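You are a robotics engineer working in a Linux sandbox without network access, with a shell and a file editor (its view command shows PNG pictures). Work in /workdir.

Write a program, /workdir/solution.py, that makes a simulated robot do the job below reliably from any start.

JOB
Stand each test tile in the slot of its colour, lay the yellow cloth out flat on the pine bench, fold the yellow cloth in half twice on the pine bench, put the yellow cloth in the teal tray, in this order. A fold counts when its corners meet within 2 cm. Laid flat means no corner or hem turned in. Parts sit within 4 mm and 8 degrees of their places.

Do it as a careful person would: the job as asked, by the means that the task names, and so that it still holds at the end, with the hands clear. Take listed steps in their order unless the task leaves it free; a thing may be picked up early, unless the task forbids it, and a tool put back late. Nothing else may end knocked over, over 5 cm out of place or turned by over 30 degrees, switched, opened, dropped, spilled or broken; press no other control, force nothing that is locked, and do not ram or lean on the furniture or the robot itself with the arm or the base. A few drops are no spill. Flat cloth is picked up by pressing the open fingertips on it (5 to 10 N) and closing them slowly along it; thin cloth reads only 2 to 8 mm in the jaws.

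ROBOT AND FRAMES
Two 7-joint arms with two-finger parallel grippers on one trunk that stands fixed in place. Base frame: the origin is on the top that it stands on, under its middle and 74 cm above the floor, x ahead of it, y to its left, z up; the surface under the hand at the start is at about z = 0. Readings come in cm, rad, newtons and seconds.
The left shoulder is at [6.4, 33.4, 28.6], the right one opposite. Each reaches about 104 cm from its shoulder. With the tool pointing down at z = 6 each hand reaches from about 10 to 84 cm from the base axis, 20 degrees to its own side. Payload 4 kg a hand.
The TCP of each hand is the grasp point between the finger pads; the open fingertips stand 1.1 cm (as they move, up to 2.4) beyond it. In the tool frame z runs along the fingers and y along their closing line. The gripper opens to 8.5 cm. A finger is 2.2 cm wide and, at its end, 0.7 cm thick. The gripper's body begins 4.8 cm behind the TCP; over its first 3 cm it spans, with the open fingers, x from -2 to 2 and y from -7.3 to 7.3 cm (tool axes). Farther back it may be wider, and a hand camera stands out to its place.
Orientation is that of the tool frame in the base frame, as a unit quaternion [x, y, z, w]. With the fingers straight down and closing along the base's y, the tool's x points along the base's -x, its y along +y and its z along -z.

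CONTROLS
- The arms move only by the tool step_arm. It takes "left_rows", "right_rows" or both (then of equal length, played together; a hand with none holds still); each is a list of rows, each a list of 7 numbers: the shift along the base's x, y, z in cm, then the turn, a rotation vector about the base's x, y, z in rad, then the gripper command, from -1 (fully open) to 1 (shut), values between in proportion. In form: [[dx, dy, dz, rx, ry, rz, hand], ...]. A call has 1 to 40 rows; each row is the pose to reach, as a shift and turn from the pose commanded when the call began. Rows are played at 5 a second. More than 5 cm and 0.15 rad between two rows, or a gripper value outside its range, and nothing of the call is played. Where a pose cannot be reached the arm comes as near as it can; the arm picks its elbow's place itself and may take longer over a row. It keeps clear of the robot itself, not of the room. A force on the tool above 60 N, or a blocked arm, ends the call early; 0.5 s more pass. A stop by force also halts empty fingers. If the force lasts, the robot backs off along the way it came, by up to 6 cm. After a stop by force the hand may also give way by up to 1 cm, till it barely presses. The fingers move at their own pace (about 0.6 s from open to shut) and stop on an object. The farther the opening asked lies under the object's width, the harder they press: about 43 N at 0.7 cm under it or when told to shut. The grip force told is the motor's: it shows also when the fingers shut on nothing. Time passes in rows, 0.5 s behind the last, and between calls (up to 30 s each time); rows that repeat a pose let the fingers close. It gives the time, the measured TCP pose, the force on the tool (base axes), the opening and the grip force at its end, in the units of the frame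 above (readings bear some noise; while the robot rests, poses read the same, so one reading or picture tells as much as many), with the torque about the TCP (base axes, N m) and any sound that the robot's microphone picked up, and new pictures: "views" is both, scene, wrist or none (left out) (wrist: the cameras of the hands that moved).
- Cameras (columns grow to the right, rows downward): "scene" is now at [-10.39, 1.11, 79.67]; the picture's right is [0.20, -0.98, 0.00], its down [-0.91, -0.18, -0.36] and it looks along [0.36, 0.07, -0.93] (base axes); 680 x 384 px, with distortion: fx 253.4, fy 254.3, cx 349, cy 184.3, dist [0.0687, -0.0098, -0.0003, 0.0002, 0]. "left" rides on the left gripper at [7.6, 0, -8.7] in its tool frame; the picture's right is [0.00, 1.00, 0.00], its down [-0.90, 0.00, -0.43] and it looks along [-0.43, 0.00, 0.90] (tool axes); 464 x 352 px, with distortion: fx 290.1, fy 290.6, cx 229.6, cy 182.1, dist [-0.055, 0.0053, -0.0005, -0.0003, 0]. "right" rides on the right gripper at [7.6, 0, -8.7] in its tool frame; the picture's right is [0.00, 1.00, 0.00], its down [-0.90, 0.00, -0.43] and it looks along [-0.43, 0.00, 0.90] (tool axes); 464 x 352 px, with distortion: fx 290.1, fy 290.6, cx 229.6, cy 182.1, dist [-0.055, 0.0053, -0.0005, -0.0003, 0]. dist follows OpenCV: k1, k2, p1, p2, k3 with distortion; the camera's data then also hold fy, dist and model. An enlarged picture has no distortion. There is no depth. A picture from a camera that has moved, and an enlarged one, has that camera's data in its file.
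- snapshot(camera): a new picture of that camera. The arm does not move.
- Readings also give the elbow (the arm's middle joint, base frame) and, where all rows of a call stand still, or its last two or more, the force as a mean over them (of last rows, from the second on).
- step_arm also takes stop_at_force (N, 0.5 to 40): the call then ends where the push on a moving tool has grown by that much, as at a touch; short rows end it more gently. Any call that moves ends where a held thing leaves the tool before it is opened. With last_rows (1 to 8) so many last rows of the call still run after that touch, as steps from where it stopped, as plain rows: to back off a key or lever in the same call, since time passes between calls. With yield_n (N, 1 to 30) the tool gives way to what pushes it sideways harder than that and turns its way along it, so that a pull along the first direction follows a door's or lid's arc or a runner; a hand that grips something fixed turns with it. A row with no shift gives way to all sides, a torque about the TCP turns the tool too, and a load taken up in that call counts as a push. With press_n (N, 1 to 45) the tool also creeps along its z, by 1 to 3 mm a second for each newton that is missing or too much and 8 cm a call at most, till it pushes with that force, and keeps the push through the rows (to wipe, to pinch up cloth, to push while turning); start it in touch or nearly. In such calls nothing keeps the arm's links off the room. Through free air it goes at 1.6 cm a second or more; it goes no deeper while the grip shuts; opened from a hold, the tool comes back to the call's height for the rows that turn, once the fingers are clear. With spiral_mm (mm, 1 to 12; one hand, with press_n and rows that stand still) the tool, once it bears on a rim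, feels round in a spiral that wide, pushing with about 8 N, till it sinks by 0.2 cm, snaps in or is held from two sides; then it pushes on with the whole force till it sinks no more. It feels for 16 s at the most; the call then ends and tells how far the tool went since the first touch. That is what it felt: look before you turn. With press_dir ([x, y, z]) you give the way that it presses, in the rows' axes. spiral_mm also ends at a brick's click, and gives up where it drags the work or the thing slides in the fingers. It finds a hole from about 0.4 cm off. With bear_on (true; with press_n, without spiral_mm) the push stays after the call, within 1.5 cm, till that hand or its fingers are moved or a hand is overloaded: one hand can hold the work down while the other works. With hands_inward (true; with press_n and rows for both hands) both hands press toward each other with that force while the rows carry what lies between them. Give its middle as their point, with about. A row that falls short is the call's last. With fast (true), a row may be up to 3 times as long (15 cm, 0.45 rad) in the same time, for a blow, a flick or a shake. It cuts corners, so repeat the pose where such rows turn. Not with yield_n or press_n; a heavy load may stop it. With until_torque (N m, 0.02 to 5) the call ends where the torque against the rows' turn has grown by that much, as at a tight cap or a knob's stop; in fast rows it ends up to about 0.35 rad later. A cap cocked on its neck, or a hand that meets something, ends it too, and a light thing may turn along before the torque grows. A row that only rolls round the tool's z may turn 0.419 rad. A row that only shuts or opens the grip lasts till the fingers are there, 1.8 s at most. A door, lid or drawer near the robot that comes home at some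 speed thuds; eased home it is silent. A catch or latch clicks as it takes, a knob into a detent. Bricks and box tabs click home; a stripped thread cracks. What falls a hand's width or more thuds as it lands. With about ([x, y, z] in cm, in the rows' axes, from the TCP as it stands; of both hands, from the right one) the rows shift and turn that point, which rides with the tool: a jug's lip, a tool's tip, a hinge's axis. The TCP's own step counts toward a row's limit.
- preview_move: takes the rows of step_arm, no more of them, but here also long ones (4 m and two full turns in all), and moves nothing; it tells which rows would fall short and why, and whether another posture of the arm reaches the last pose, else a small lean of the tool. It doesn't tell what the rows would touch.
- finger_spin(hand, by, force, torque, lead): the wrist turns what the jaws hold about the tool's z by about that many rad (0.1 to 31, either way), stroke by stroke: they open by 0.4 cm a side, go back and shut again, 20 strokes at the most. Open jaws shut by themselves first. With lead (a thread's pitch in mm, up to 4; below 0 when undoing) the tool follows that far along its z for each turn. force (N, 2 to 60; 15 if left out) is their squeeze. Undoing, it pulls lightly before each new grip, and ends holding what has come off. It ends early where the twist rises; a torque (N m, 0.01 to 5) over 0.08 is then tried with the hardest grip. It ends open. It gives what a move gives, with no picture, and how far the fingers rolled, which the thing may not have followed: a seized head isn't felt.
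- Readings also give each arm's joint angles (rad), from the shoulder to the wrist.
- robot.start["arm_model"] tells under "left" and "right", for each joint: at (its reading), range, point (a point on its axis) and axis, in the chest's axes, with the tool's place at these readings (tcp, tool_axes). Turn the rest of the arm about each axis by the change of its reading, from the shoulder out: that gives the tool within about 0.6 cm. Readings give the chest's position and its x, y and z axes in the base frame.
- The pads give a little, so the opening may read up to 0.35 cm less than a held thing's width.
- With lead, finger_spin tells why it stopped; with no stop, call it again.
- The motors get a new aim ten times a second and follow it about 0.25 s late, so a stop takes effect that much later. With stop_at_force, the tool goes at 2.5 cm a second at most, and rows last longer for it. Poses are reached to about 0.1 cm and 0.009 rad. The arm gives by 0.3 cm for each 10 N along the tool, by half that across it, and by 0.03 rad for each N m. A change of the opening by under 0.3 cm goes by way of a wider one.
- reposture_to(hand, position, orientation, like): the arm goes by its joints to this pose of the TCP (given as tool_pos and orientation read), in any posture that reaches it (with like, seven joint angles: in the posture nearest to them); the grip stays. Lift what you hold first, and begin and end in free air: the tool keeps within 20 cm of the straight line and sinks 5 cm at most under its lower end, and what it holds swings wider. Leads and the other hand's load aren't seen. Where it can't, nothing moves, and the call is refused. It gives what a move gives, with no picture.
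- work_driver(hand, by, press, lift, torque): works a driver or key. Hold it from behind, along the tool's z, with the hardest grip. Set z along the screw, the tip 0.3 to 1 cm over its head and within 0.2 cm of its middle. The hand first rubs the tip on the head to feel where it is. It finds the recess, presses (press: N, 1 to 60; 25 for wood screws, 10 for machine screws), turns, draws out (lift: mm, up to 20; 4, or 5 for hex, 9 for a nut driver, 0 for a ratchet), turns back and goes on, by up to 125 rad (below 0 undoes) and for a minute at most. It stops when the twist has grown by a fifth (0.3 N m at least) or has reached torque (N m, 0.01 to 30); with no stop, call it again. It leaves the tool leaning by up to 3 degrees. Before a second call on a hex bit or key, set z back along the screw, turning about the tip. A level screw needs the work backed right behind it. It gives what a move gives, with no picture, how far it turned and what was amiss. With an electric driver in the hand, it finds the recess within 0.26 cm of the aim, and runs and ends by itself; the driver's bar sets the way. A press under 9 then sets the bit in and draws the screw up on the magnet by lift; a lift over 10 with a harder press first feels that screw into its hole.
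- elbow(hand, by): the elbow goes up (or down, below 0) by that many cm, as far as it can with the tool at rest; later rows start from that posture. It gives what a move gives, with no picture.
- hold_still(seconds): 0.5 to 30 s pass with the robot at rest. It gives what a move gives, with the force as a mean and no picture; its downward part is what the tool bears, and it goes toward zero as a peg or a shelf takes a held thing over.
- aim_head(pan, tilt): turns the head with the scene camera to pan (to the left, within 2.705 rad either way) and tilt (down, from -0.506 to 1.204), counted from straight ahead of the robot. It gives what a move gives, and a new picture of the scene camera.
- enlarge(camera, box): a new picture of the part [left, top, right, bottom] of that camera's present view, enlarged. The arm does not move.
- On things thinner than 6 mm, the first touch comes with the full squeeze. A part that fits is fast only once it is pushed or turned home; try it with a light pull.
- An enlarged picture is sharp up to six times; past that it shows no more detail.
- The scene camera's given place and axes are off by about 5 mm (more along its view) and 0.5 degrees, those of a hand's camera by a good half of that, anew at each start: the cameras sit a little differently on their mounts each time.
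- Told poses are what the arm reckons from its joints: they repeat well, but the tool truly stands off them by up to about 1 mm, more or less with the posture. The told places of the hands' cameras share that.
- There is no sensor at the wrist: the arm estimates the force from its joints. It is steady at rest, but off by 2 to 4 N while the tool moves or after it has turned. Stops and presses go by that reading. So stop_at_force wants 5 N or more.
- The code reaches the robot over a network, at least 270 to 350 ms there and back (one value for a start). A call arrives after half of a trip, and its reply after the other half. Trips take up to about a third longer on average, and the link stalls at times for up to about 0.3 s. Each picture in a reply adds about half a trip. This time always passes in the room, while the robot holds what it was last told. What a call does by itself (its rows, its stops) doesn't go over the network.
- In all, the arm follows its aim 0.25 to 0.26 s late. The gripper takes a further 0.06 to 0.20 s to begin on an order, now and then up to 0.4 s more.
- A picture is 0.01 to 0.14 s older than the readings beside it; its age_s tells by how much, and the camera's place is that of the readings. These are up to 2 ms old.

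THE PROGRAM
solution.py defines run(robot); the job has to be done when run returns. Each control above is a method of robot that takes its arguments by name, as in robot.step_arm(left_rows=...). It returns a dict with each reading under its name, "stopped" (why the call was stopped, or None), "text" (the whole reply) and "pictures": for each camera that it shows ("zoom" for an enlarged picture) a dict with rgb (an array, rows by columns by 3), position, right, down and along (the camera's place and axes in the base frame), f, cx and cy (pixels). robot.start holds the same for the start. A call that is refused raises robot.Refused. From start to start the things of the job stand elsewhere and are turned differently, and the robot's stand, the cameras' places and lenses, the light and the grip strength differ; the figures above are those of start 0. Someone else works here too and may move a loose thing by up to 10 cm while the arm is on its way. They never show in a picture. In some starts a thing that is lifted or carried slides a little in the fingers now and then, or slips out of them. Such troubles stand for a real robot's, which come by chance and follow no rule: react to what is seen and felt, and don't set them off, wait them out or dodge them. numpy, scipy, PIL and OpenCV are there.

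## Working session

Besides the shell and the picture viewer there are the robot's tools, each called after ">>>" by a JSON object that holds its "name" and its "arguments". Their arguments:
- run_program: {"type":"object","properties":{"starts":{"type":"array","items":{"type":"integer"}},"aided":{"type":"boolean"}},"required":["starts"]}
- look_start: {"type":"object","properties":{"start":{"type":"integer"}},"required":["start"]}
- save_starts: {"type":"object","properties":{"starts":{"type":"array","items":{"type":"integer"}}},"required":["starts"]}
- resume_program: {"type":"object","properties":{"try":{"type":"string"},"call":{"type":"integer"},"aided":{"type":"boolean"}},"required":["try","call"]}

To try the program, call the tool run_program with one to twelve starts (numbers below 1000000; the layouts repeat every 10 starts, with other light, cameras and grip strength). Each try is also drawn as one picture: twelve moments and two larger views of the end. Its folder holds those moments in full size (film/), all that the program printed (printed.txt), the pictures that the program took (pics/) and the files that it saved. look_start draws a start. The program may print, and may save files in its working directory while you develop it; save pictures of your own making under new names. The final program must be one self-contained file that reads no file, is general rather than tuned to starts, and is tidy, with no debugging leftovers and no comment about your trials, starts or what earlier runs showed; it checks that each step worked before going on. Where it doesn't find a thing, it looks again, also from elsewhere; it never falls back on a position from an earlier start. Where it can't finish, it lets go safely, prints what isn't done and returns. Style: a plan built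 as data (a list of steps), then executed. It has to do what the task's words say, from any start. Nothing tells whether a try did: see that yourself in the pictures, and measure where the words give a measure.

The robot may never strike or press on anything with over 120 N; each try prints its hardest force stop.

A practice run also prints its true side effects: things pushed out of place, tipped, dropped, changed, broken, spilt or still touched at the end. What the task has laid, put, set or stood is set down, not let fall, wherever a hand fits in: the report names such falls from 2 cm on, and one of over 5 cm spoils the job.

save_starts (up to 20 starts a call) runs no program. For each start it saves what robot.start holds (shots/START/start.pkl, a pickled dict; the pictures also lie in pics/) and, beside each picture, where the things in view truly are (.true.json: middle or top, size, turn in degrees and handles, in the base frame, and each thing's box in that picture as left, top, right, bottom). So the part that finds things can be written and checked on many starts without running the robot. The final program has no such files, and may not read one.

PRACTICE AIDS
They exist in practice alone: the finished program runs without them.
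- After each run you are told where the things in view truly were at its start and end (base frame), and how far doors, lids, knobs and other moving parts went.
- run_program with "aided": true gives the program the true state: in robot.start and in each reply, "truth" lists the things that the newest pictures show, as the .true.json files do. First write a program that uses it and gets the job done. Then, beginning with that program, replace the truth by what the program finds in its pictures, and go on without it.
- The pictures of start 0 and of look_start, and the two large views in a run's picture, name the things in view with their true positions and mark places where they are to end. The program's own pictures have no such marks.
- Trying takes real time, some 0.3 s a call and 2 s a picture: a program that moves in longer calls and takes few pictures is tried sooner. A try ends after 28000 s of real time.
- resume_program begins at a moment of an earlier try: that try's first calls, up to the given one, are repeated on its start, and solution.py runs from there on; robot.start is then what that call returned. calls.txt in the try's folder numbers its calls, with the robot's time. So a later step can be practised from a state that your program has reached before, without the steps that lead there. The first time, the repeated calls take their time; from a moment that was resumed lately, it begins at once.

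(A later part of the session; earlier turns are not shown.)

```bash
cd /workdir; cat src/40_parts.py src/50_job.py src/55_tiles.py
```

```text
# ---------------------------------------------------------------- the rest and the tiles

TILE_COLOURS = ('green', 'red', 'cream', 'blue')
TILE_WIDTH, TILE_THICKNESS = 6.0, 1.6
BOARD_Z, SLOT_FLOOR_Z, REST_Z = 0.9, 2.1, 3.7
NEAREST_X, BENCH_EDGE_X = 18.0, 57.5
MARKS_APART, SLOT_PITCH, REST_SIZE = 8.25, 4.6, np.array([19.6, 9.6])


def marks_in(picture):
    """The patches that have the size of a slot's colour mark, as (colour, pixel, place)."""
    marks, clear = [], unobstructed(picture)
    for colour in TILE_COLOURS:
        for pixels in blobs(picture, colour, 12):
            points = on_plane(picture, pixels, REST_Z).astype(np.float32)
            narrow, wide = sorted(cv2.minAreaRect(points)[1])
            blur = 2.5 * length(picture['position'] - np.r_[points[0], REST_Z]) / picture['f']
            if 1.0 - blur < narrow < 1.6 and 2.05 - blur < wide < 2.7 and clear[pixels[:, 1], pixels[:, 0]].all():
                marks.append((colour, project(picture, np.r_[points.mean(0), REST_Z]), points.mean(0)))
    return marks


class Rest:
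    """The slotted rest: its middle, the heading of its row of slots and their colours in order."""

    def __init__(self, middle, angle, order):
        self.middle, self.angle, self.order = np.asarray(middle, float), angle, order

    def slot(self, colour):
        return self.middle + toward(self.angle) * SLOT_PITCH * (self.order.index(colour) - 1.5)

    def mark(self, colour, side):
        return self.slot(colour) + across(toward(self.angle)) * side * MARKS_APART / 2

    def footprint(self, margin):
        axis = toward(self.angle)
        signs = np.array(list(itertools.product((1, -1), repeat=2)))
        return self.middle + (signs * (REST_SIZE / 2 + margin)) @ np.array([axis, across(axis)])

    def covers(self, spot, margin):
        axis = toward(self.angle)
        return (np.abs([(spot - self.middle) @ axis, (spot - self.middle) @ across(axis)]) < REST_SIZE / 2 + margin).all()

    def matches(self, marks, within):
        return [(colour, side, pixel, place) for colour, pixel, place in marks for side in (1, -1)
                if length(place - self.mark(colour, side)) < within]

    def fitted(self, matches):
        def errors(v):
            rest = Rest(v[:2], v[2], self.order)
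            return np.concatenate([rest.mark(colour, side) - place for colour, side, _, place in matches])

        v = least_squares(errors, np.r_[self.middle, self.angle], loss='soft_l1', f_scale=0.05).x
        return Rest(v[:2], v[2], self.order)


def rests_through(picture, marks, order):
    """The rests that pairs of marks allow: of one slot or, on the camera's side, of two slots."""
    for (colour, _, a), (other, _, b) in itertools.permutations(marks, 2):
        if colour == other and abs(length(b - a) - MARKS_APART) < 0.7:
            angle = heading(across(b - a))
            for colours in [order] if order else itertools.permutations(TILE_COLOURS):
                yield Rest((a + b) / 2 - toward(angle) * SLOT_PITCH * (colours.index(colour) - 1.5), angle, colours)
        elif order and abs(length(b - a) - SLOT_PITCH * (order.index(other) - order.index(colour))) < 0.7 and colour != other:
            row = unit(b - a)
            side = across(row) * np.sign(across(row) @ (picture['position'][:2] - a))
            yield Rest(a - side * MARKS_APART / 2 - row * SLOT_PITCH * (order.index(colour) - 1.5), heading(row), order)


def rest_in(picture, known=None):
    """The rest that most marks in the picture agree on, with those marks; None if too few do."""
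    marks, order = marks_in(picture), known and known.order
    rests = [known] * (known is not None) + list(rests_through(picture, marks, order))
    rest, matches = max(((rest, rest.matches(marks, 0.8)) for rest in rests), key=lambda found: len(found[1]), default=(None, []))
    enough = len(matches) >= 3 if known else len({match[0] for match in matches}) == 4
    return (rest.fitted(matches), matches) if enough else None


def camera_error(views, rest):
    """How the camera sits off its told place, from views (picture, matched marks) of one rest."""
    def errors(v):
        found = Rest(v[6:8], v[8], rest.order)
        misses = [project(corrected(picture, v[:6]), [np.r_[found.mark(colour, side), REST_Z] for colour, side, _, _ in matches])
                  - [match[2] for match in matches] for picture, matches in views]
        return np.r_[np.concatenate(misses).ravel() / 0.6, v[:3] / 0.25, v[3:6] / 0.004]

    fit = least_squares(errors, np.r_[np.zeros(6), rest.middle, rest.angle], loss='soft_l1', x_scale='jac')
    return fit.x[:6] if np.median(np.abs(fit.fun[:-6])) < 1.5 and length(fit.x[:3]) < 1.2 else None


class Tile:
    """A tile as a box: the middle and heading of its top face, that face's height and its depth."""

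    def __init__(self, middle, angle, top):
        self.middle, self.angle, self.top = np.asarray(middle, float), angle, top
        self.standing = top > TILE_WIDTH - 0.5
        self.depth, self.height = (TILE_THICKNESS, TILE_WIDTH) if self.standing else (TILE_WIDTH, TILE_THICKNESS)

    def points(self, shares, z):
        axis = toward(self.angle)
        xy = self.middle + (np.asarray(shares) * [TILE_WIDTH / 2, self.depth / 2]) @ np.array([axis, across(axis)])
        return np.c_[xy, np.full(len(xy), z)]

    def silhouette(self, picture):
        square = [(1, 1), (1, -1), (-1, -1), (-1, 1)]
        box = np.vstack([self.points(square, z) for z in (self.top, self.top - self.height)])
        pixels = project(picture, box)
        return pixels[cv2.convexHull(pixels.astype(np.float32), returnPoints=False)[:, 0]]


def fit_tile(picture, pixels, top, ground, marks, sides_show):
    """The box whose top face lies within a patch that lies within its silhouette, and the misfit."""
    mask = np.zeros(picture['rgb'].shape[:2], np.uint8)
    mask[pixels[:, 1], pixels[:, 0]] = 1
    edge = max(cv2.findContours(mask, cv2.RETR_EXTERNAL, cv2.CHAIN_APPROX_NONE)[0], key=len)[:, 0]
    cv2.drawContours(mask, [edge], 0, 1, -1)
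    outside = cv2.distanceTransform(np.uint8((mask == 0) & unobstructed(picture)), cv2.DIST_L2, 5)
    for mark in marks:
        clear = np.linalg.norm(on_plane(picture, edge, REST_Z) - mark, axis=1) > 1.6
        edge = edge[clear] if clear.sum() > 20 else edge
    edge = edge[np.linspace(0, len(edge) - 1, 60).astype(int)].astype(float)
    run = np.linspace(-1, 1, 9)
    rim = np.array([(a, b) for a in run for b in run if max(abs(a), abs(b)) == 1])

    def errors(v):
        tile = Tile(v[:2], v[2], top)
        face, hull = project(picture, tile.points(rim, top)), tile.silhouette(picture)
        sides = np.roll(hull, -1, 0) - hull
        normals = np.c_[sides[:, 1], -sides[:, 0]] / (np.linalg.norm(sides, axis=1)[:, None] + 1e-9)
        beyond = ((edge[:, None] - hull) * normals).sum(2).max(1) + 1
        foot = project(picture, tile.points(rim[::3], max(top - tile.height, ground)))
        bare = [map_coordinates(outside, points.T[::-1], order=1, mode='nearest') for points in (face, foot)]
        return np.r_[bare[0], 0.5 * sides_show * bare[1], np.maximum(beyond, 0)]

    points = on_plane(picture, pixels, top)
    guesses = [np.r_[spot, angle] for angle in np.arange(12) * PI / 12
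               for spot in (points.mean(0), on_plane(picture, pixels.mean(0), top * 0.7))]
    guesses.sort(key=lambda v: np.abs(errors(v)).sum())
    fits = [least_squares(errors, v, loss='soft_l1', x_scale=[1, 1, 0.3], max_nfev=25) for v in guesses[:3]]
    fit = min(fits, key=lambda fit: fit.cost)
    scale = length(picture['position'] - np.r_[fit.x[:2], top]) / picture['f']
    return Tile(fit.x[:2], fit.x[2], top), float(np.sqrt(np.mean(fit.fun ** 2)) * scale)


def tile_in(picture, colour, rest, near, within):
    """The tile of this colour that fits the picture best within a distance of a spot, or None."""
    marks, found = [rest.mark(colour, side) for side in (1, -1)], []
    for pixels in blobs(picture, colour, 60)[:8]:
        points = on_plane(picture, pixels, REST_Z + 1).astype(np.float32)
        spot = points.mean(0)
        if 4.5 < max(cv2.minAreaRect(points)[1]) < 17 and length(spot - near) < within and NEAREST_X < spot[0] < BENCH_EDGE_X + 2:
            if rest.covers(spot, 0):
                tops = [SLOT_FLOOR_Z + TILE_WIDTH, REST_Z + TILE_WIDTH, REST_Z + TILE_THICKNESS]
            else:
                tops = [BOARD_Z + TILE_WIDTH, TILE_WIDTH, BOARD_Z + TILE_THICKNESS, TILE_THICKNESS]
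            for rank, top in enumerate(tops):
                tile, misfit = fit_tile(picture, pixels, top, REST_Z * rest.covers(spot, 0), marks, colour != 'cream')
                found.append((misfit + (0.1 if rest.covers(spot, 0) else 0.025) * min(rank, 1), tile))
                if misfit < 0.05:
                    break
    misfit, tile = min(found, key=lambda fit: fit[0], default=(np.inf, None))
    return tile if misfit < 0.25 else None


# ---------------------------------------------------------------- the bench

WORK_X, SURVEY_HEIGHT, HOVER_Z = 41.0, 54, 8.0
TRAY_HALF, TRAY_RIM_Z, TRAY_FLOOR_Z, LANE = 9.5, 2.5, 0.4, 40
THINGS = {'cloth': ('yellow', 0.2, 60), 'tray': ('teal', TRAY_RIM_Z, 120)}


class Job:
    """The robot and what it has learnt about the bench."""

    def __init__(self, robot):
        self.rig = Rig(robot)
        scene = self.rig.picture('scene')
        self.last_seen = {thing: glimpse(scene, colour, z) for thing, (colour, z, _) in THINGS.items()}
        self.tile_hints = [spot for colour in ('red', 'green') if (spot := glimpse(scene, colour, REST_Z)) is not None]
        self.rest = self.tiles_at = self.place = self.tray_home = None

    def aside(self, hand, y):
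        """A pose in which the hand leaves the bench round y to the other one."""
        side = OUTWARD[hand][1]
        p = pose([WORK_X + 2, side * max(side * y + 32, 12)], 22, self.rig.aim[hand][3], gap=4)
        easy = easy_yaw(hand, p)
        return eased(hand, altered(p, yaw=np.clip(p[3], easy - 1.6, easy + 1.6)))

    def find(self, thing, yaws=None):
        """Look at a thing from above, and along the bench if it is not where it was last seen."""
        colour, z, least = THINGS[thing]
        spots = [self.last_seen[thing]] * (self.last_seen[thing] is not None)
        spots += [np.array([WORK_X - 5, y]) for y in (-25, 5, -55)]
        for spot in spots:
            for height in (SURVEY_HEIGHT, SURVEY_HEIGHT, SURVEY_HEIGHT + 6):
                spot = np.array([np.clip(spot[0], 34, 46), spot[1]])
                picture = self.rig.look(spot, height, yaws, self.aside('left', spot[1]))
                patch = Patch(picture, colour, spot, z)
                if patch.area < least:
                    break
                spot = self.last_seen[thing] = patch.middle
                if patch.whole:
                    return patch
        raise Trouble(f'the {thing} is not to be seen')

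    def hover(self, grips, patch, slack):
        """Bring the hands over their grips; tell whether the thing still lies as it was seen."""
        goals = {hand: altered(grip, z=HOVER_Z + patch.z) for hand, grip in grips.items()}
        for hand in set(HANDS) - set(grips):
            goals[hand] = self.aside(hand, grips[OTHER[hand]][1])
        return (self.rig.travel(goals, hold=1, views='wrist')
                and all(patch.unmoved(self.rig.picture(hand), slack) for hand in grips))

    def overhang(self, p):
        """How far the low parts of a hand reach over the things to the left of the free lane."""
        if self.place is None:
            return 0.0
        balls, radii = p[:3] + rotation(p).apply(HAND_BALLS[:, :3]), HAND_BALLS[:, 3]
        return (balls[:, 1] + radii - self.place[1] - LANE / 2)[balls[:, 2] - radii < 12].max(initial=0)

    def let_go(self, hands, gap=4.0):
        aims = {hand: altered(self.rig.aim[hand], gap=max(gap, self.rig.aim[hand][6])) for hand in hands}
        self.rig.move({hand: [p, p, p, altered(p, z=max(p[2], HOVER_Z + 2))] for hand, p in aims.items()})


def slide_tray(job, tray, goal):
    """Take the tray by its rim and slide it until its middle is at the goal."""
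    rig = job.rig
    for _ in range(4):
        middle, axis, _ = tray.rectangle()
        if length(goal - middle) < 2:
            return
        grip = pose(middle - across(axis) * (TRAY_HALF - 0.2), 1.0, heading(axis) + PI, gap=3.4)
        if job.hover({'right': grip}, tray, 2.0) and rig.move({'right': grip}, step=2.5):
            rig.move({'right': altered(grip, gap=0)}, hold=2)
            if rig.gap('right') > 0.1:
                end = altered(grip, xy=grip[:2] + goal - middle, gap=0)
                arrived = rig.move({'right': end}, step=2.2)
                job.last_seen['tray'] = middle + rig.aim['right'][:2] - grip[:2]
                if arrived and rig.gap('right') > 0.1:
                    return job.let_go(['right'], 2.5)
        job.let_go(['right'], 2.5)
        tray = job.find('tray')
    raise Trouble('the tray does not slide')


def make_room(job):
    """Slide the tray to the right until the cloth has room beside it."""
    tray = job.find('tray', [PI])
    home = tray.rectangle()[0]
    others = Patch(tray.picture, 'blue', tray.origin + tray.HALF, 1.0)
    taken = cv2.morphologyEx(np.uint8(others.raw & others.seen), cv2.MORPH_OPEN, disc(4))
    taken[cv2.dilate(tray.mask, disc(12)) > 0] = 0
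    taken = others.origin + np.argwhere(taken)[:, ::-1] * others.CELL
    taken = taken[np.abs(taken[:, 0] - WORK_X) < SIDE / 2]
    if job.rest is not None:
        taken = np.vstack([taken, job.rest.footprint(2.5)])
    high = taken[taken[:, 1] > home[1], 1].min(initial=home[1] + LANE - TRAY_HALF)
    low = taken[taken[:, 1] < home[1], 1].max(initial=-np.inf)
    parked = min(home[1], max(high - LANE - TRAY_HALF, low + TRAY_HALF + 1.5))
    job.place, job.tray_home = np.array([WORK_X, (high + parked + TRAY_HALF) / 2]), home
    slide_tray(job, tray, np.array([home[0], parked]))


def return_tray(job):
    """Slide the tray back to its place, in line with the folded cloth."""
    y = np.clip(job.last_seen['cloth'][1], job.tray_home[1] - 3, job.tray_home[1] + 3)
    slide_tray(job, job.find('tray'), np.array([job.tray_home[0], y]))


# ---------------------------------------------------------------- placing the tiles

TILE_GRIP_DEPTH, TILE_GAP = 2.6, 3.4
TILE_HANG = TILE_WIDTH - TILE_GRIP_DEPTH


def find_rest(job):
    """Find the rest and, from views of it from three sides, how the right camera sits."""
    rig = job.rig
    for y in [hint[1] + 6 for hint in job.tile_hints[:1]] + [-70, -40, -90, -10]:
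        views, spot = [], np.array([WORK_X, y])
        for yaw, height in ((0, 42), (PI, 36), (PI / 2, 29)):
            picture = rig.look(spot, height, [yaw], job.aside('left', spot[1] + 50))
            found = rest_in(picture, job.rest)
            if found:
                job.rest, spot = found[0], found[0].middle
                views.append((picture, found[1]))
        error = camera_error(views, job.rest) if len(views) > 1 else None
        if error is not None:
            rig.camera_error = error
            job.rest = (rest_in(corrected(views[-1][0], error), job.rest) or [job.rest])[0]
            return
    raise Trouble('the rest with its slots is not to be seen')


def rest_unmoved(job, picture, least):
    return len(job.rest.matches(marks_in(picture), 0.35)) >= least


def tile_yaw(angle):
    """The yaw that closes the fingers across a tile of this heading."""
    return PI / 2 + wrap(angle - PI / 2, PI)


def survey_tile(job, colour):
    """Look at the rest and round it until the tile is seen."""
    for height, turn in ((38, 0), (50, 0), (44, PI / 2), (44, -PI / 2)):
        spot = job.rest.middle + (job.tiles_at - job.rest.middle) / 2 if job.tiles_at is not None else job.rest.middle
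        picture = job.rig.look(spot, height + 6 * (job.tiles_at is None), [tile_yaw(job.rest.angle + PI / 2) + turn])
        found = rest_in(picture, job.rest)
        if not found:
            continue
        if len(found[1]) >= 6 or not rest_unmoved(job, picture, 3):
            job.rest = found[0]
        tile = tile_in(picture, colour, job.rest, job.rest.middle, 27)
        if tile:
            return tile
    raise Trouble(f'the {colour} tile is not to be seen')


def is_seated(rest, colour, tile):
    return (abs(tile.top - SLOT_FLOOR_Z - TILE_WIDTH) < 0.1 and length(tile.middle - rest.slot(colour)) < 0.5
            and abs(wrap(tile.angle - rest.angle - PI / 2, PI)) < 0.14)


def holds_tile(rig):
    return abs(rig.gap('right') - TILE_THICKNESS) < 0.45


def pick_tile(job, colour, tile):
    """Look again from just above a standing tile and grip its top; give the grip, or None."""
    rig = job.rig
    above = pose(tile.middle, tile.top + 5, tile_yaw(tile.angle), gap=OPEN)
    if not rig.move({'right': above}, hold=2, views='wrist'):
        return None
    near = tile_in(rig.picture('right'), colour, job.rest, tile.middle, 6)
    if not near or not near.standing or length(near.middle - tile.middle) > 1.5:
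        return None
    grip = pose(near.middle, near.top - TILE_GRIP_DEPTH, tile_yaw(near.angle), gap=TILE_GAP)
    rig.move({'right': [altered(grip, z=near.top + z) for z in (4.5, 4, 3, 2, 1)]})
    if rig.move({'right': grip}, step=0.9):
        rig.move({'right': altered(grip, gap=0)}, hold=1)
        if holds_tile(rig):
            return altered(grip, gap=0)
    job.let_go(['right'], TILE_GAP)
    return None


def lower_tile(rig, floor):
    """Lower the held tile until it bears; tell whether it came down to the floor."""
    rig.move({'right': altered(rig.aim['right'], z=floor + TILE_HANG - 0.2)}, step=0.5, stop_at_force=8)
    return rig.measured('right')[2] < floor + TILE_HANG + 0.5


def seat_tile(job, colour, grip):
    """Carry the held tile over the others and lower it into its slot, or else put it back."""
    rig, rest = job.rig, job.rest
    over = SLOT_FLOOR_Z + TILE_WIDTH + 0.6 + TILE_HANG
    above = pose(rest.slot(colour), REST_Z + 0.7 + TILE_HANG, tile_yaw(rest.angle + PI / 2))
    rig.move({'right': [altered(grip, z=over), altered(grip, z=over + 0.1), altered(above, z=over + 0.1),
                        altered(above, z=over)]}, step=2.2, hold=1, views='wrist')
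    if holds_tile(rig):
        if rest_unmoved(job, rig.picture('right'), 2):
            rig.move({'right': above}, step=1.5)
            if lower_tile(rig, SLOT_FLOOR_Z):
                return job.let_go(['right'], 2.6)
        rig.move({'right': [altered(rig.aim['right'], z=over), altered(grip, z=over), altered(grip, z=grip[2] + 1.2)]}, step=2.2)
        lower_tile(rig, grip[2] - TILE_HANG)
    job.let_go(['right'], TILE_GAP)


def place_tile(job, colour):
    for _ in range(6):
        tile = survey_tile(job, colour)
        if is_seated(job.rest, colour, tile):
            return
        if not tile.standing:
            raise Trouble(f'the {colour} tile lies flat')
        if job.tiles_at is None:
            job.tiles_at = tile.middle
        grip = pick_tile(job, colour, tile)
        if grip is not None:
            seat_tile(job, colour, grip)
    raise Trouble(f'the {colour} tile does not go into its slot')
```

```bash
cd /workdir; cat src/60_cloth.py src/65_fold.py src/70_plan.py
```

```text
# ---------------------------------------------------------------- spreading the cloth

PINCH_GAP, RELEASE_Z, HEAP_X = 4.0, 2.5, 25.0
LAY_X = {1: (18.0, 50.5), -1: (55.0, 23.0)}


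def holds(rig, hands):
    return all(rig.gap(hand) > 0.1 for hand in hands)


def pinch(job, grips, force=9, steps=4, shifts=None):
    """Press the open fingertips on the cloth, close them along it and raise the ridge a little."""
    rig, shifts = job.rig, shifts or {hand: np.zeros(2) for hand in grips}
    low = {hand: altered(p, z=p[2] + 0.5 - tip_shortfall(p[6]) + length(p[4:6])) for hand, p in grips.items()}
    if rig.move(low, step=2.5):
        shares = np.r_[np.ones(5), np.linspace(1, 0, steps + 1)]
        rig.play({hand: [altered(p, xy=p[:2] + shifts[hand] * (1 - share), gap=p[6] * share) for share in shares]
                  for hand, p in low.items()}, press_n=force)
        rig.move({hand: [altered(rig.aim[hand], z=rig.aim[hand][2] + rise, gap=0) for rise in (0.05, 0.1, 0.15, 0.8, 2.2)]
                  for hand in grips})
        if holds(rig, grips):
            return True
    job.let_go(grips)
    return False


def ways_through(stations):
    return {hand: [eased(hand, station[hand]) for station in stations] for hand in stations[0]}


def carry(rig, stations, step=4.0, **options):
    """Move the holding hands through stations, each a pose for every one of them."""
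    return rig.move(ways_through(stations), step=step, despite_loss=True, **options)


def swing(start, end, heights):
    """Stations that turn and shift a pair of hands together from start to end."""
    (a, b), (c, d) = ([poses[hand][:2] for hand in HANDS] for poses in (start, end))
    stations = []
    for share, z in zip(np.linspace(0, 1, len(heights)), heights):
        half = toward(heading(a - b) + share * wrap(heading(c - d) - heading(a - b))) / 2
        half *= length(a - b) + share * (length(c - d) - length(a - b))
        middle = (a + b + share * (c + d - a - b)) / 2
        stations.append({hand: altered(start[hand] + share * (end[hand] - start[hand]), middle + side * half, z)
                         for side, hand in zip((1, -1), HANDS)})
    return stations


def set_down(rig, hands, way, outward):
    """Lower the held ridges to the bench and open the fingers outward, so that no corner turns under."""
    rig.move({hand: altered(rig.aim[hand], xy=rig.aim[hand][:2] + way, z=0.4 + length(rig.aim[hand][4:6]))
              for hand in hands}, step=1.0, despite_loss=True)
    ways = {}
    for hand in hands:
        now, closing = rig.aim[hand], across(toward(rig.aim[hand][3]))
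        shift = 2.7 * closing * np.sign(closing @ outward[hand])
        ways[hand] = [altered(now, xy=now[:2] + shift * share, z=now[2] + up, gap=5.5 * share)
                      for share, up in ((0.25, 0), (0.5, 0), (0.75, 0), (1, 0), (1, 0), (1, 0), (1, 4))]
    rig.move(ways)


def grip_options(hand, xy, closing, gap, lean=(0, 0)):
    """Poses that close along a direction, as (cost, pose); they lean across that direction only."""
    options, side = [], across(closing)
    for half_turns in range(-3, 4):
        p = pose(xy, 0, heading(side) + half_turns * PI, side * (side @ lean), gap)
        if abs(p[3] - easy_yaw(hand, xy)) < PI:
            p = eased(hand, p, side, 0.4)
            options.append((strain(hand, p) + 2 * length(p[4:6]), p))
    return options


def footing(cloth, spot, closing):
    """The place nearest to the spot at which both fingertips stand on the cloth, or None."""
    places = spot + np.mgrid[-6:6:0.2, -6:6:0.2].reshape(2, -1).T
    tips = [closing * side * PINCH_GAP / 2 + across(closing) * end * 0.8 for side in (1, -1) for end in (1, -1)]
    places = places[np.all([cloth.depth(places + tip) > 0.85 for tip in tips], 0)]
    return places[np.linalg.norm(places - spot, axis=1).argmin()] if len(places) else None


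def grips_near(job, cloth, hand, spot, closings, lean=(0, 0)):
    """Grips of a hand near a spot of the cloth, as (cost, pose)."""
    return [(cost + 0.5 * length(place - spot) + 0.3 * job.overhang(p) + 0.15 * abs(p[3] - job.rig.aim[hand][3]), p)
            for closing in closings if (place := footing(cloth, spot, closing)) is not None
            for cost, p in grip_options(hand, place, closing, PINCH_GAP, lean)]


def splay(span):
    """How far two hands lean apart to hold this near together."""
    return np.interp(span, [9, 14], [0.22, 0])


class Hold:
    """A grip of both hands on the cloth, and the way along x in which they lay it out."""

    def __init__(self, job, cloth, grips, taut):
        left, right = (grips[hand][:2] for hand in HANDS)
        self.grips, self.taut, self.line, self.span = grips, taut, unit(left - right), length(left - right)
        self.turn, self.y = wrap(PI / 2 - heading(self.line)), job.place[1]
        self.way = 1 if (cloth.middle - right) @ across(self.line) > -1.5 else -1
        self.hang = SIDE if taut and self.span > 21 else SIDE + 4.5

    def shifts(self):
        """How the hands move while they close, so that they do not pull against each other."""
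        return {hand: -side * self.line * abs(across(toward(self.grips[hand][3])) @ self.line) * PINCH_GAP / 2
                for side, hand in zip((1, -1), HANDS)}

    def laying(self, span):
        """The stations from the cloth hanging to its lying on the bench."""
        return [{hand: pose([np.interp(share, [0, 1], LAY_X[self.way]), self.y] + OUTWARD[hand] * span / 2, z,
                            grip[3] + self.turn, [self.way * lean, 0] + OUTWARD[hand] * splay(span))
                 for hand, grip in self.grips.items()}
                for share, z, lean in ((0, self.hang, 0.45), (0.45, self.hang / 2 + 1, 0.35),
                                       (0.9, RELEASE_Z + 0.5, 0.05), (1, RELEASE_Z, 0))]

    def lifting(self, held, span):
        return swing(held, self.laying(span)[0], (9, 18, self.hang - 4, self.hang))

    def feasible(self, rig):
        above = [{hand: altered(p, z=max(p[2], TRAVEL_Z)) for hand, p in poses.items()} for poses in (rig.aim, self.grips)]
        rest = ways_through(self.lifting(self.grips, self.span) + self.laying(self.span)[1:])
        return rig.reaches({hand: [above[0][hand], above[1][hand], altered(self.grips[hand], z=1), *rest[hand]] for hand in HANDS})


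def holds_at(job, cloth, marks, taut):
    """The holds at two landmarks that suit the arms, easiest first."""
    found = []
    for left, right in (marks, marks[::-1]):
        line, span = unit(left.at - right.at), length(left.at - right.at) - 4
        turn = wrap(PI / 2 - heading(line))
        if abs(turn) > 2:
            continue
        choices = []
        for side, hand, mark in zip((1, -1), HANDS, (left, right)):
            closings = [mark.forward, mark.backward] + ([line, across(line)] if mark.trueness < 0.6 else [])
            choices.append([])
            for cost, p in grips_near(job, cloth, hand, mark.at, closings, side * line * splay(span)):
                end = pose(job.place + OUTWARD[hand] * (span if taut else SIDE + 4) / 2, RELEASE_Z, p[3] + turn)
                cost += strain(hand, eased(hand, end)) + 0.3 * job.overhang(end) + 3 * abs(toward(p[3]) @ line) * mark.trueness
                choices[-1].append((cost, p))
        for (left_cost, left_grip), (right_cost, right_grip) in itertools.product(*choices):
            hold = Hold(job, cloth, {'left': left_grip, 'right': right_grip}, taut)
            cost = left_cost + right_cost + 0.5 * abs(turn)
            if cost < 14:
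                found.append((cost + crowding(left_grip, right_grip) + crowding(*hold.laying(hold.span)[-1].values()), hold))
    return [hold for cost, hold in sorted(found, key=lambda hold: hold[0]) if cost < 14]


def plan_hold(job, cloth, doubtful):
    """The most promising hold that the arms can reach, or None."""
    for merit, straight, *marks in pairs_of(cloth, doubtful)[:8]:
        for hold in holds_at(job, cloth, marks, straight > 0.6)[:2] if merit > 0.8 else []:
            if hold.feasible(job.rig):
                return hold
    return None


def lay_by_hold(rig, hold):
    """Lift the cloth, draw it taut between the hands and lay it down by dragging it along x."""
    held = {hand: rig.aim[hand] for hand in HANDS}
    span = length(held['left'][:2] - held['right'][:2])
    if carry(rig, hold.lifting(held, span)) and not hold.taut and holds(rig, HANDS):
        span = max(span, SIDE + 5)
        if not carry(rig, hold.laying(span)[:1], step=0.3, stop_at_force=6):
            span = abs(rig.aim['left'][1] - rig.aim['right'][1]) - 0.8
    carry(rig, hold.laying(span), step=2.6)
    way = np.array([hold.way, 0])
    set_down(rig, HANDS, way, {hand: way + OUTWARD[hand] for hand in HANDS})


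def plan_point(job, cloth, spot, closings):
    """The easiest grip of the right hand near a spot, or else in the middle of the cloth."""
    options = (grips_near(job, cloth, 'right', spot, closings)
               or grips_near(job, cloth, 'right', cloth.deepest(), [toward(angle) for angle in np.arange(4) * PI / 4]))
    if not options:
        raise Trouble('there is no place on the cloth for the fingertips')
    return {'right': min(options, key=lambda option: option[0] + 0.5 * abs(option[1][3] - PI))[1]}


def lay_by_point(job, y):
    """Let the cloth hang from the right hand and drag it out along y, so that a corner trails."""
    rig, held = job.rig, job.rig.aim['right']
    stations = [{'right': pose((HEAP_X, y + on), z, held[3], (0.4 * lean, -lean))}
                for on, z, lean in ((10, 32, 0.3), (23, 38, 0.45), (3, 19, 0.3), (-13, RELEASE_Z + 0.5, 0), (-16, RELEASE_Z, 0))]
    rig.move({'left': job.aside('left', y + 15)})
    carry(rig, [{'right': altered(held, z=18)}] + stations[:2])
    carry(rig, stations[2:], step=2.8)
    set_down(rig, ['right'], OUTWARD['right'], OUTWARD)
    job.last_seen['cloth'] = np.array([HEAP_X, y])


def clear_tray(job):
    """Where the cloth reaches to the tray, lift that part over the rim and lay the cloth aside."""
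    for _ in range(5):
        cloth = job.find('cloth')
        tray = Patch(cloth.picture, 'teal', cloth.middle, TRAY_RIM_Z / 2)
        if tray.area < 30 or (apart := cdist(cloth.outline, tray.outline).min(1)).min() > 2:
            return
        tip = cloth.outline[apart.argmin()]
        away = unit(cloth.middle - tip)
        grips = plan_point(job, cloth, tip + 4.2 * away, [across(away)])
        if job.hover(grips, cloth, 2.0) and pinch(job, grips):
            carry(job.rig, [{'right': altered(grips['right'], xy=tip + away * on, z=z, gap=0)}
                            for on, z in ((2, 3.5), (-1, 6), (-1.5, 12), (4, 14))], step=1.8)
            lay_by_point(job, cloth.middle[1] + 2)
    raise Trouble('the cloth does not come clear of the tray')


def tug(job, cloth, way):
    """Press on the two corners that face this way along x and draw the cloth smooth by them."""
    rig, (middle, axis, sizes) = job.rig, cloth.rectangle()
    inner = cloth.origin + np.argwhere(cloth.depths > 1.5)[:, ::-1] * cloth.CELL
    spots = {hand: inner[(inner @ (way * axis + side * across(axis))).argmax()] for side, hand in zip((1, -1), HANDS)}
    reach = np.clip(way * (WORK_X - 3 - middle[0]) + 3, 3, 8)
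    tips, ends = {}, {}
    for side, hand in zip((1, -1), HANDS):
        end = middle + way * axis * (sizes[0] / 2 - 1.5 + reach) + side * across(axis) * (SIDE / 2 - 1.1)
        tips[hand] = eased(hand, pose(spots[hand], 0, PI))
        ends[hand] = eased(hand, altered(tips[hand], xy=end))
    if job.hover(tips, cloth, 1.0) and rig.move({hand: altered(p, z=0.6 + length(p[4:6])) for hand, p in tips.items()}, step=2.5):
        shares = np.r_[np.zeros(5), np.linspace(0, 1, int(reach / 0.7) + 3), 1]
        rig.play({hand: [altered(p + share * (ends[hand] - p), z=rig.aim[hand][2]) for share in shares] for hand, p in tips.items()},
                 press_n=7, press_dir=[0, 0, -1])
    rig.move({hand: altered(rig.aim[hand], z=HOVER_Z) for hand in HANDS})


def lies_flat(cloth, slack=0.0):
    corner, side = misfit(cloth)
    return np.abs(cloth.rectangle()[2] - SIDE).max() < 0.7 + slack and corner < 1.1 + slack and side < 1.0 + slack


def spread_cloth(job):
    doubtful, tugs, areas = [], [], []
    for attempt in range(MAXTRY):
        cloth = job.find('cloth')
        if lies_flat(cloth, 0.02 * attempt):
            return cloth
        opened = cloth.area / SIDE ** 2
        if tugs and opened > 0.78:
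            tug(job, cloth, tugs.pop(0))
            continue
        areas.append(opened)
        stuck = len(areas) > 4 and max(areas[-4:]) < min(0.6, areas[-5] + 0.03)
        hold = None if stuck else plan_hold(job, cloth, doubtful)
        if hold:
            grips = hold.grips
        else:
            corner = max(corners_of(cloth), key=lambda mark: mark.trueness - sum(length(mark.at - spot) < 6 for spot in doubtful))
            grips, areas = plan_point(job, cloth, corner.at, [corner.forward, corner.backward]), []
        if not (job.hover(grips, cloth, 1.2 if opened > 0.6 else 3.0) and pinch(job, grips, shifts=hold and hold.shifts())):
            doubtful += [grip[:2] for grip in grips.values()]
            continue
        if hold:
            lay_by_hold(job.rig, hold)
            job.last_seen['cloth'], tugs = job.place + [4 * hold.way - 3, 0], [hold.way, -hold.way]
        else:
            lay_by_point(job, job.place[1])
        doubtful = [job.rig.aim[hand][:2] for hand in grips]
    raise Trouble('the cloth does not come to lie flat')


# ---------------------------------------------------------------- folding and stowing

FOLD1_WAY, AHEAD = toward(np.radians(50)), np.array([1.0, 0])
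FOLD2_BIAS = 0.0
FOLD2_GAP, FOLD2_FORCE, FOLD2_STEPS, FOLD2_INSET = 5.0, 14, 5, 2.4
WHOLE, STRIP, PACKET = np.array([SIDE, SIDE]), np.array([SIDE / 2, SIDE]), np.array([SIDE / 2, SIDE / 2])


def release(rig, hands, way):
    """Open the fingers while they move on, so that the held ridge drops forward."""
    now = {hand: rig.aim[hand] for hand in hands}
    rig.move({hand: [altered(p, xy=p[:2] + way * on, z=p[2] + up, gap=4.5)
                     for on, up in ((0.1, 0), (0.4, 0), (0.8, 0.1), (1.5, 0.5), (2.5, 5))] for hand, p in now.items()})


def lay_by_crease(rig, end, way, drop):
    """Lift a held crease until the cloth hangs by drop, then drag it down along way to the poses end."""
    def station(on, z):
        lean = AHEAD * np.interp(end['right'][0] + way[0] * on, [15, 33], [0.6, 0])
        return {hand: altered(p, xy=p[:2] + way * on, z=z, lean=p[4:6] + lean) for hand, p in end.items()}

    held, back, low = {hand: rig.aim[hand] for hand in end}, -drop - 2.5, end['right'][2]
    top, stations = drop + 2.5 + low, [{hand: altered(p, z=drop * 0.7) for hand, p in held.items()}]
    if len(end) == 2:
        stations += swing(held, station(back, 0), [top] * 4)
    else:
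        stations += [{hand: altered(p, z=top) for hand, p in held.items()}, station(back, top)]
    arrived = carry(rig, stations, step=2.5, hold=2)
    arrived &= carry(rig, [station(back + 0.5, top - 2), station(back + drop * 0.45, drop * 0.65 + low / 2),
                           station(back + drop * 0.85, drop * 0.2 + low), station(0, low)], step=1.5)
    arrived &= holds(rig, end)
    release(rig, end, way)
    return arrived


def turned(grips, turn, middle, z):
    """The shut grips, turned together about their middle and put with it at a new place."""
    centre, matrix = np.mean([p[:2] for p in grips.values()], 0), np.c_[toward(turn), across(toward(turn))]
    return {hand: altered(p, middle + matrix @ (p[:2] - centre), z, p[3] + turn, matrix @ p[4:6], 0)
            for hand, p in grips.items()}


def first_crease(job, cloth):
    """Grips at the middles of the side hems; the strip is laid aslant, where both arms reach across it."""
    middle, axis, sizes = cloth.rectangle()
    grips = {hand: eased(hand, pose(middle + side * across(axis) * (sizes[1] / 2 - 1.9), 0, heading(axis) + PI / 2, gap=4.5),
                         across(axis), 0.3) for side, hand in zip((1, -1), HANDS)}
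    return grips, axis, FOLD1_WAY, job.place + [0, 4], 9, 4


def second_crease(job, cloth):
    """Grips across the strip; the hand at its open side stands upright to gather both layers."""
    middle, axis, sizes = cloth.rectangle()
    side = axis if sizes[0] < sizes[1] else across(axis)
    side, half = side * np.sign(side @ FOLD1_WAY), sizes.min() / 2
    middle = middle + across(side) * FOLD2_BIAS
    grips = {'left': pose(middle + side * (half - 1.8), 0, heading(side) + PI, side * 0.35, FOLD2_GAP),
             'right': pose(middle - side * (half - FOLD2_INSET), 0, heading(side), gap=FOLD2_GAP)}
    return grips, -across(side), AHEAD, job.tray_home + [-19, 2], FOLD2_FORCE, FOLD2_STEPS


def has_shape(cloth, sizes):
    spare = np.sort(cloth.rectangle()[2]) - sizes
    return spare.max() < 1.3 and spare.min() > -2.2 and misfit(cloth)[0] < 2.6


def expect(cloth, sizes):
    if not has_shape(cloth, sizes):
        raise Askew('the cloth does not lie square')
    return cloth


def fold(job, crease, before, after):
    """Fold the cloth in half by lifting its middle line and laying it down again."""
    for _ in range(4):
        cloth = expect(job.find('cloth'), before)
        grips, axis, way, place, force, steps = crease(job, cloth)
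        if job.hover(grips, cloth, 1.0) and pinch(job, grips, force, steps):
            gap = grips['right'][6]
            end = turned(grips, wrap(heading(way) - heading(axis)), place + way * (SIDE / 4 - gap / 2), 1.0)
            job.last_seen['cloth'] = place
            if not lay_by_crease(job.rig, end, way, SIDE / 2 - gap / 2):
                raise Askew('the cloth slipped while it was folded')
            return expect(job.find('cloth'), after)
    raise Askew('the fingers do not get hold of the cloth')


def draw_into_tray(rig, goal, way, turn):
    """Raise the held edge, draw the cloth in over the near rim and set it down at the far one."""
    held = {hand: rig.aim[hand] for hand in HANDS}
    end = turned(held, turn, goal + way * 6.2, 1.6)
    stations = [{hand: altered(held[hand] + share * (end[hand] - held[hand]), z=z) for hand in HANDS}
                for share, z in ((0.03, 3.5), (0.12, 6), (0.5, 7), (0.8, 5), (1, 2.6), (1, 1.6))]
    arrived = carry(rig, stations, step=1.3) and holds(rig, HANDS)
    job_aims = {hand: altered(rig.aim[hand], gap=2.4) for hand in HANDS}
    rig.move({hand: [p, p, p, altered(p, xy=p[:2] + 0.5 * way, z=3), altered(p, xy=p[:2] + 2 * way, z=HOVER_Z)]
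              for hand, p in job_aims.items()})
    return arrived


def stow(job):
    """Take the folded cloth by its last crease and draw it into the tray."""
    for _ in range(4):
        goal, way, _ = job.find('tray').rectangle()
        cloth = expect(job.find('cloth'), PACKET)
        middle, axis, sizes = cloth.rectangle()
        side, crease, half = across(axis), middle + axis * (sizes[0] / 2 - STOW_DEPTH), sizes[1] / 2
        grips = {'left': pose(crease + side * (half - 1.8), 0.3, heading(side) + PI, side * 0.3 + axis * 0.1, 4.5),
                 'right': pose(crease - side * (half - 2.0), 0.3, heading(side), axis * 0.1 - side * 0.05, 4.5)}
        if job.hover(grips, cloth, 1.0) and pinch(job, grips, STOW_FORCE, 5, {hand: -2.25 * axis for hand in grips}):
            job.last_seen['cloth'] = goal
            if not draw_into_tray(job.rig, goal, way, heading(way) - heading(axis)):
                raise Askew('the cloth slipped on its way to the tray')
            cloth = expect(job.find('cloth'), PACKET)
            if np.abs((cloth.outline - goal) @ np.c_[way, across(way)]).max() > TRAY_HALF:
                raise Askew('the cloth does not lie within the tray')
            return
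    raise Askew('the fingers do not get hold of the folded cloth')


# ---------------------------------------------------------------- the plan

MAKE_ROOM, SPREAD = 'free the cloth from the tray', 'lay the cloth out flat'
# Each step: what it does, its action and arguments, and the step to go back to if the cloth ends askew.
PLAN = [
    ('find the rest', find_rest, (), None),
    *((f'stand the {colour} tile in its slot', place_tile, (colour,), None) for colour in TILE_COLOURS),
    (MAKE_ROOM, clear_tray, (), None),
    ('slide the tray aside', make_room, (), None),
    (SPREAD, spread_cloth, (), None),
    ('fold the cloth in half', fold, (first_crease, WHOLE, STRIP), SPREAD),
    ('fold the cloth in half again', fold, (second_crease, STRIP, PACKET), SPREAD),
    ('slide the tray back', return_tray, (), None),
    ('put the cloth in the tray', stow, (), MAKE_ROOM),
]
MOST_SETBACKS = 5


def withdraw(job):
    """Open the hands and take them up and apart."""
    job.let_go(HANDS)
    job.rig.part()


def run(robot):
    job, names, index, setbacks = Job(robot), [step[0] for step in PLAN], 0, 0
    while index < len(PLAN):
        name, action, arguments, back_to = PLAN[index]
        try:
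            action(job, *arguments)
            index += 1
        except (Trouble, robot.Refused) as trouble:
            print(f'Could not {name}: {trouble}.')
            setbacks += 1
            if not isinstance(trouble, Askew) or setbacks > MOST_SETBACKS:
                break
            index = names.index(back_to)
    withdraw(job)
    print('Not done: ' + '; '.join(names[index:]) + '.' if index < len(PLAN) else 'The job is done.')
```

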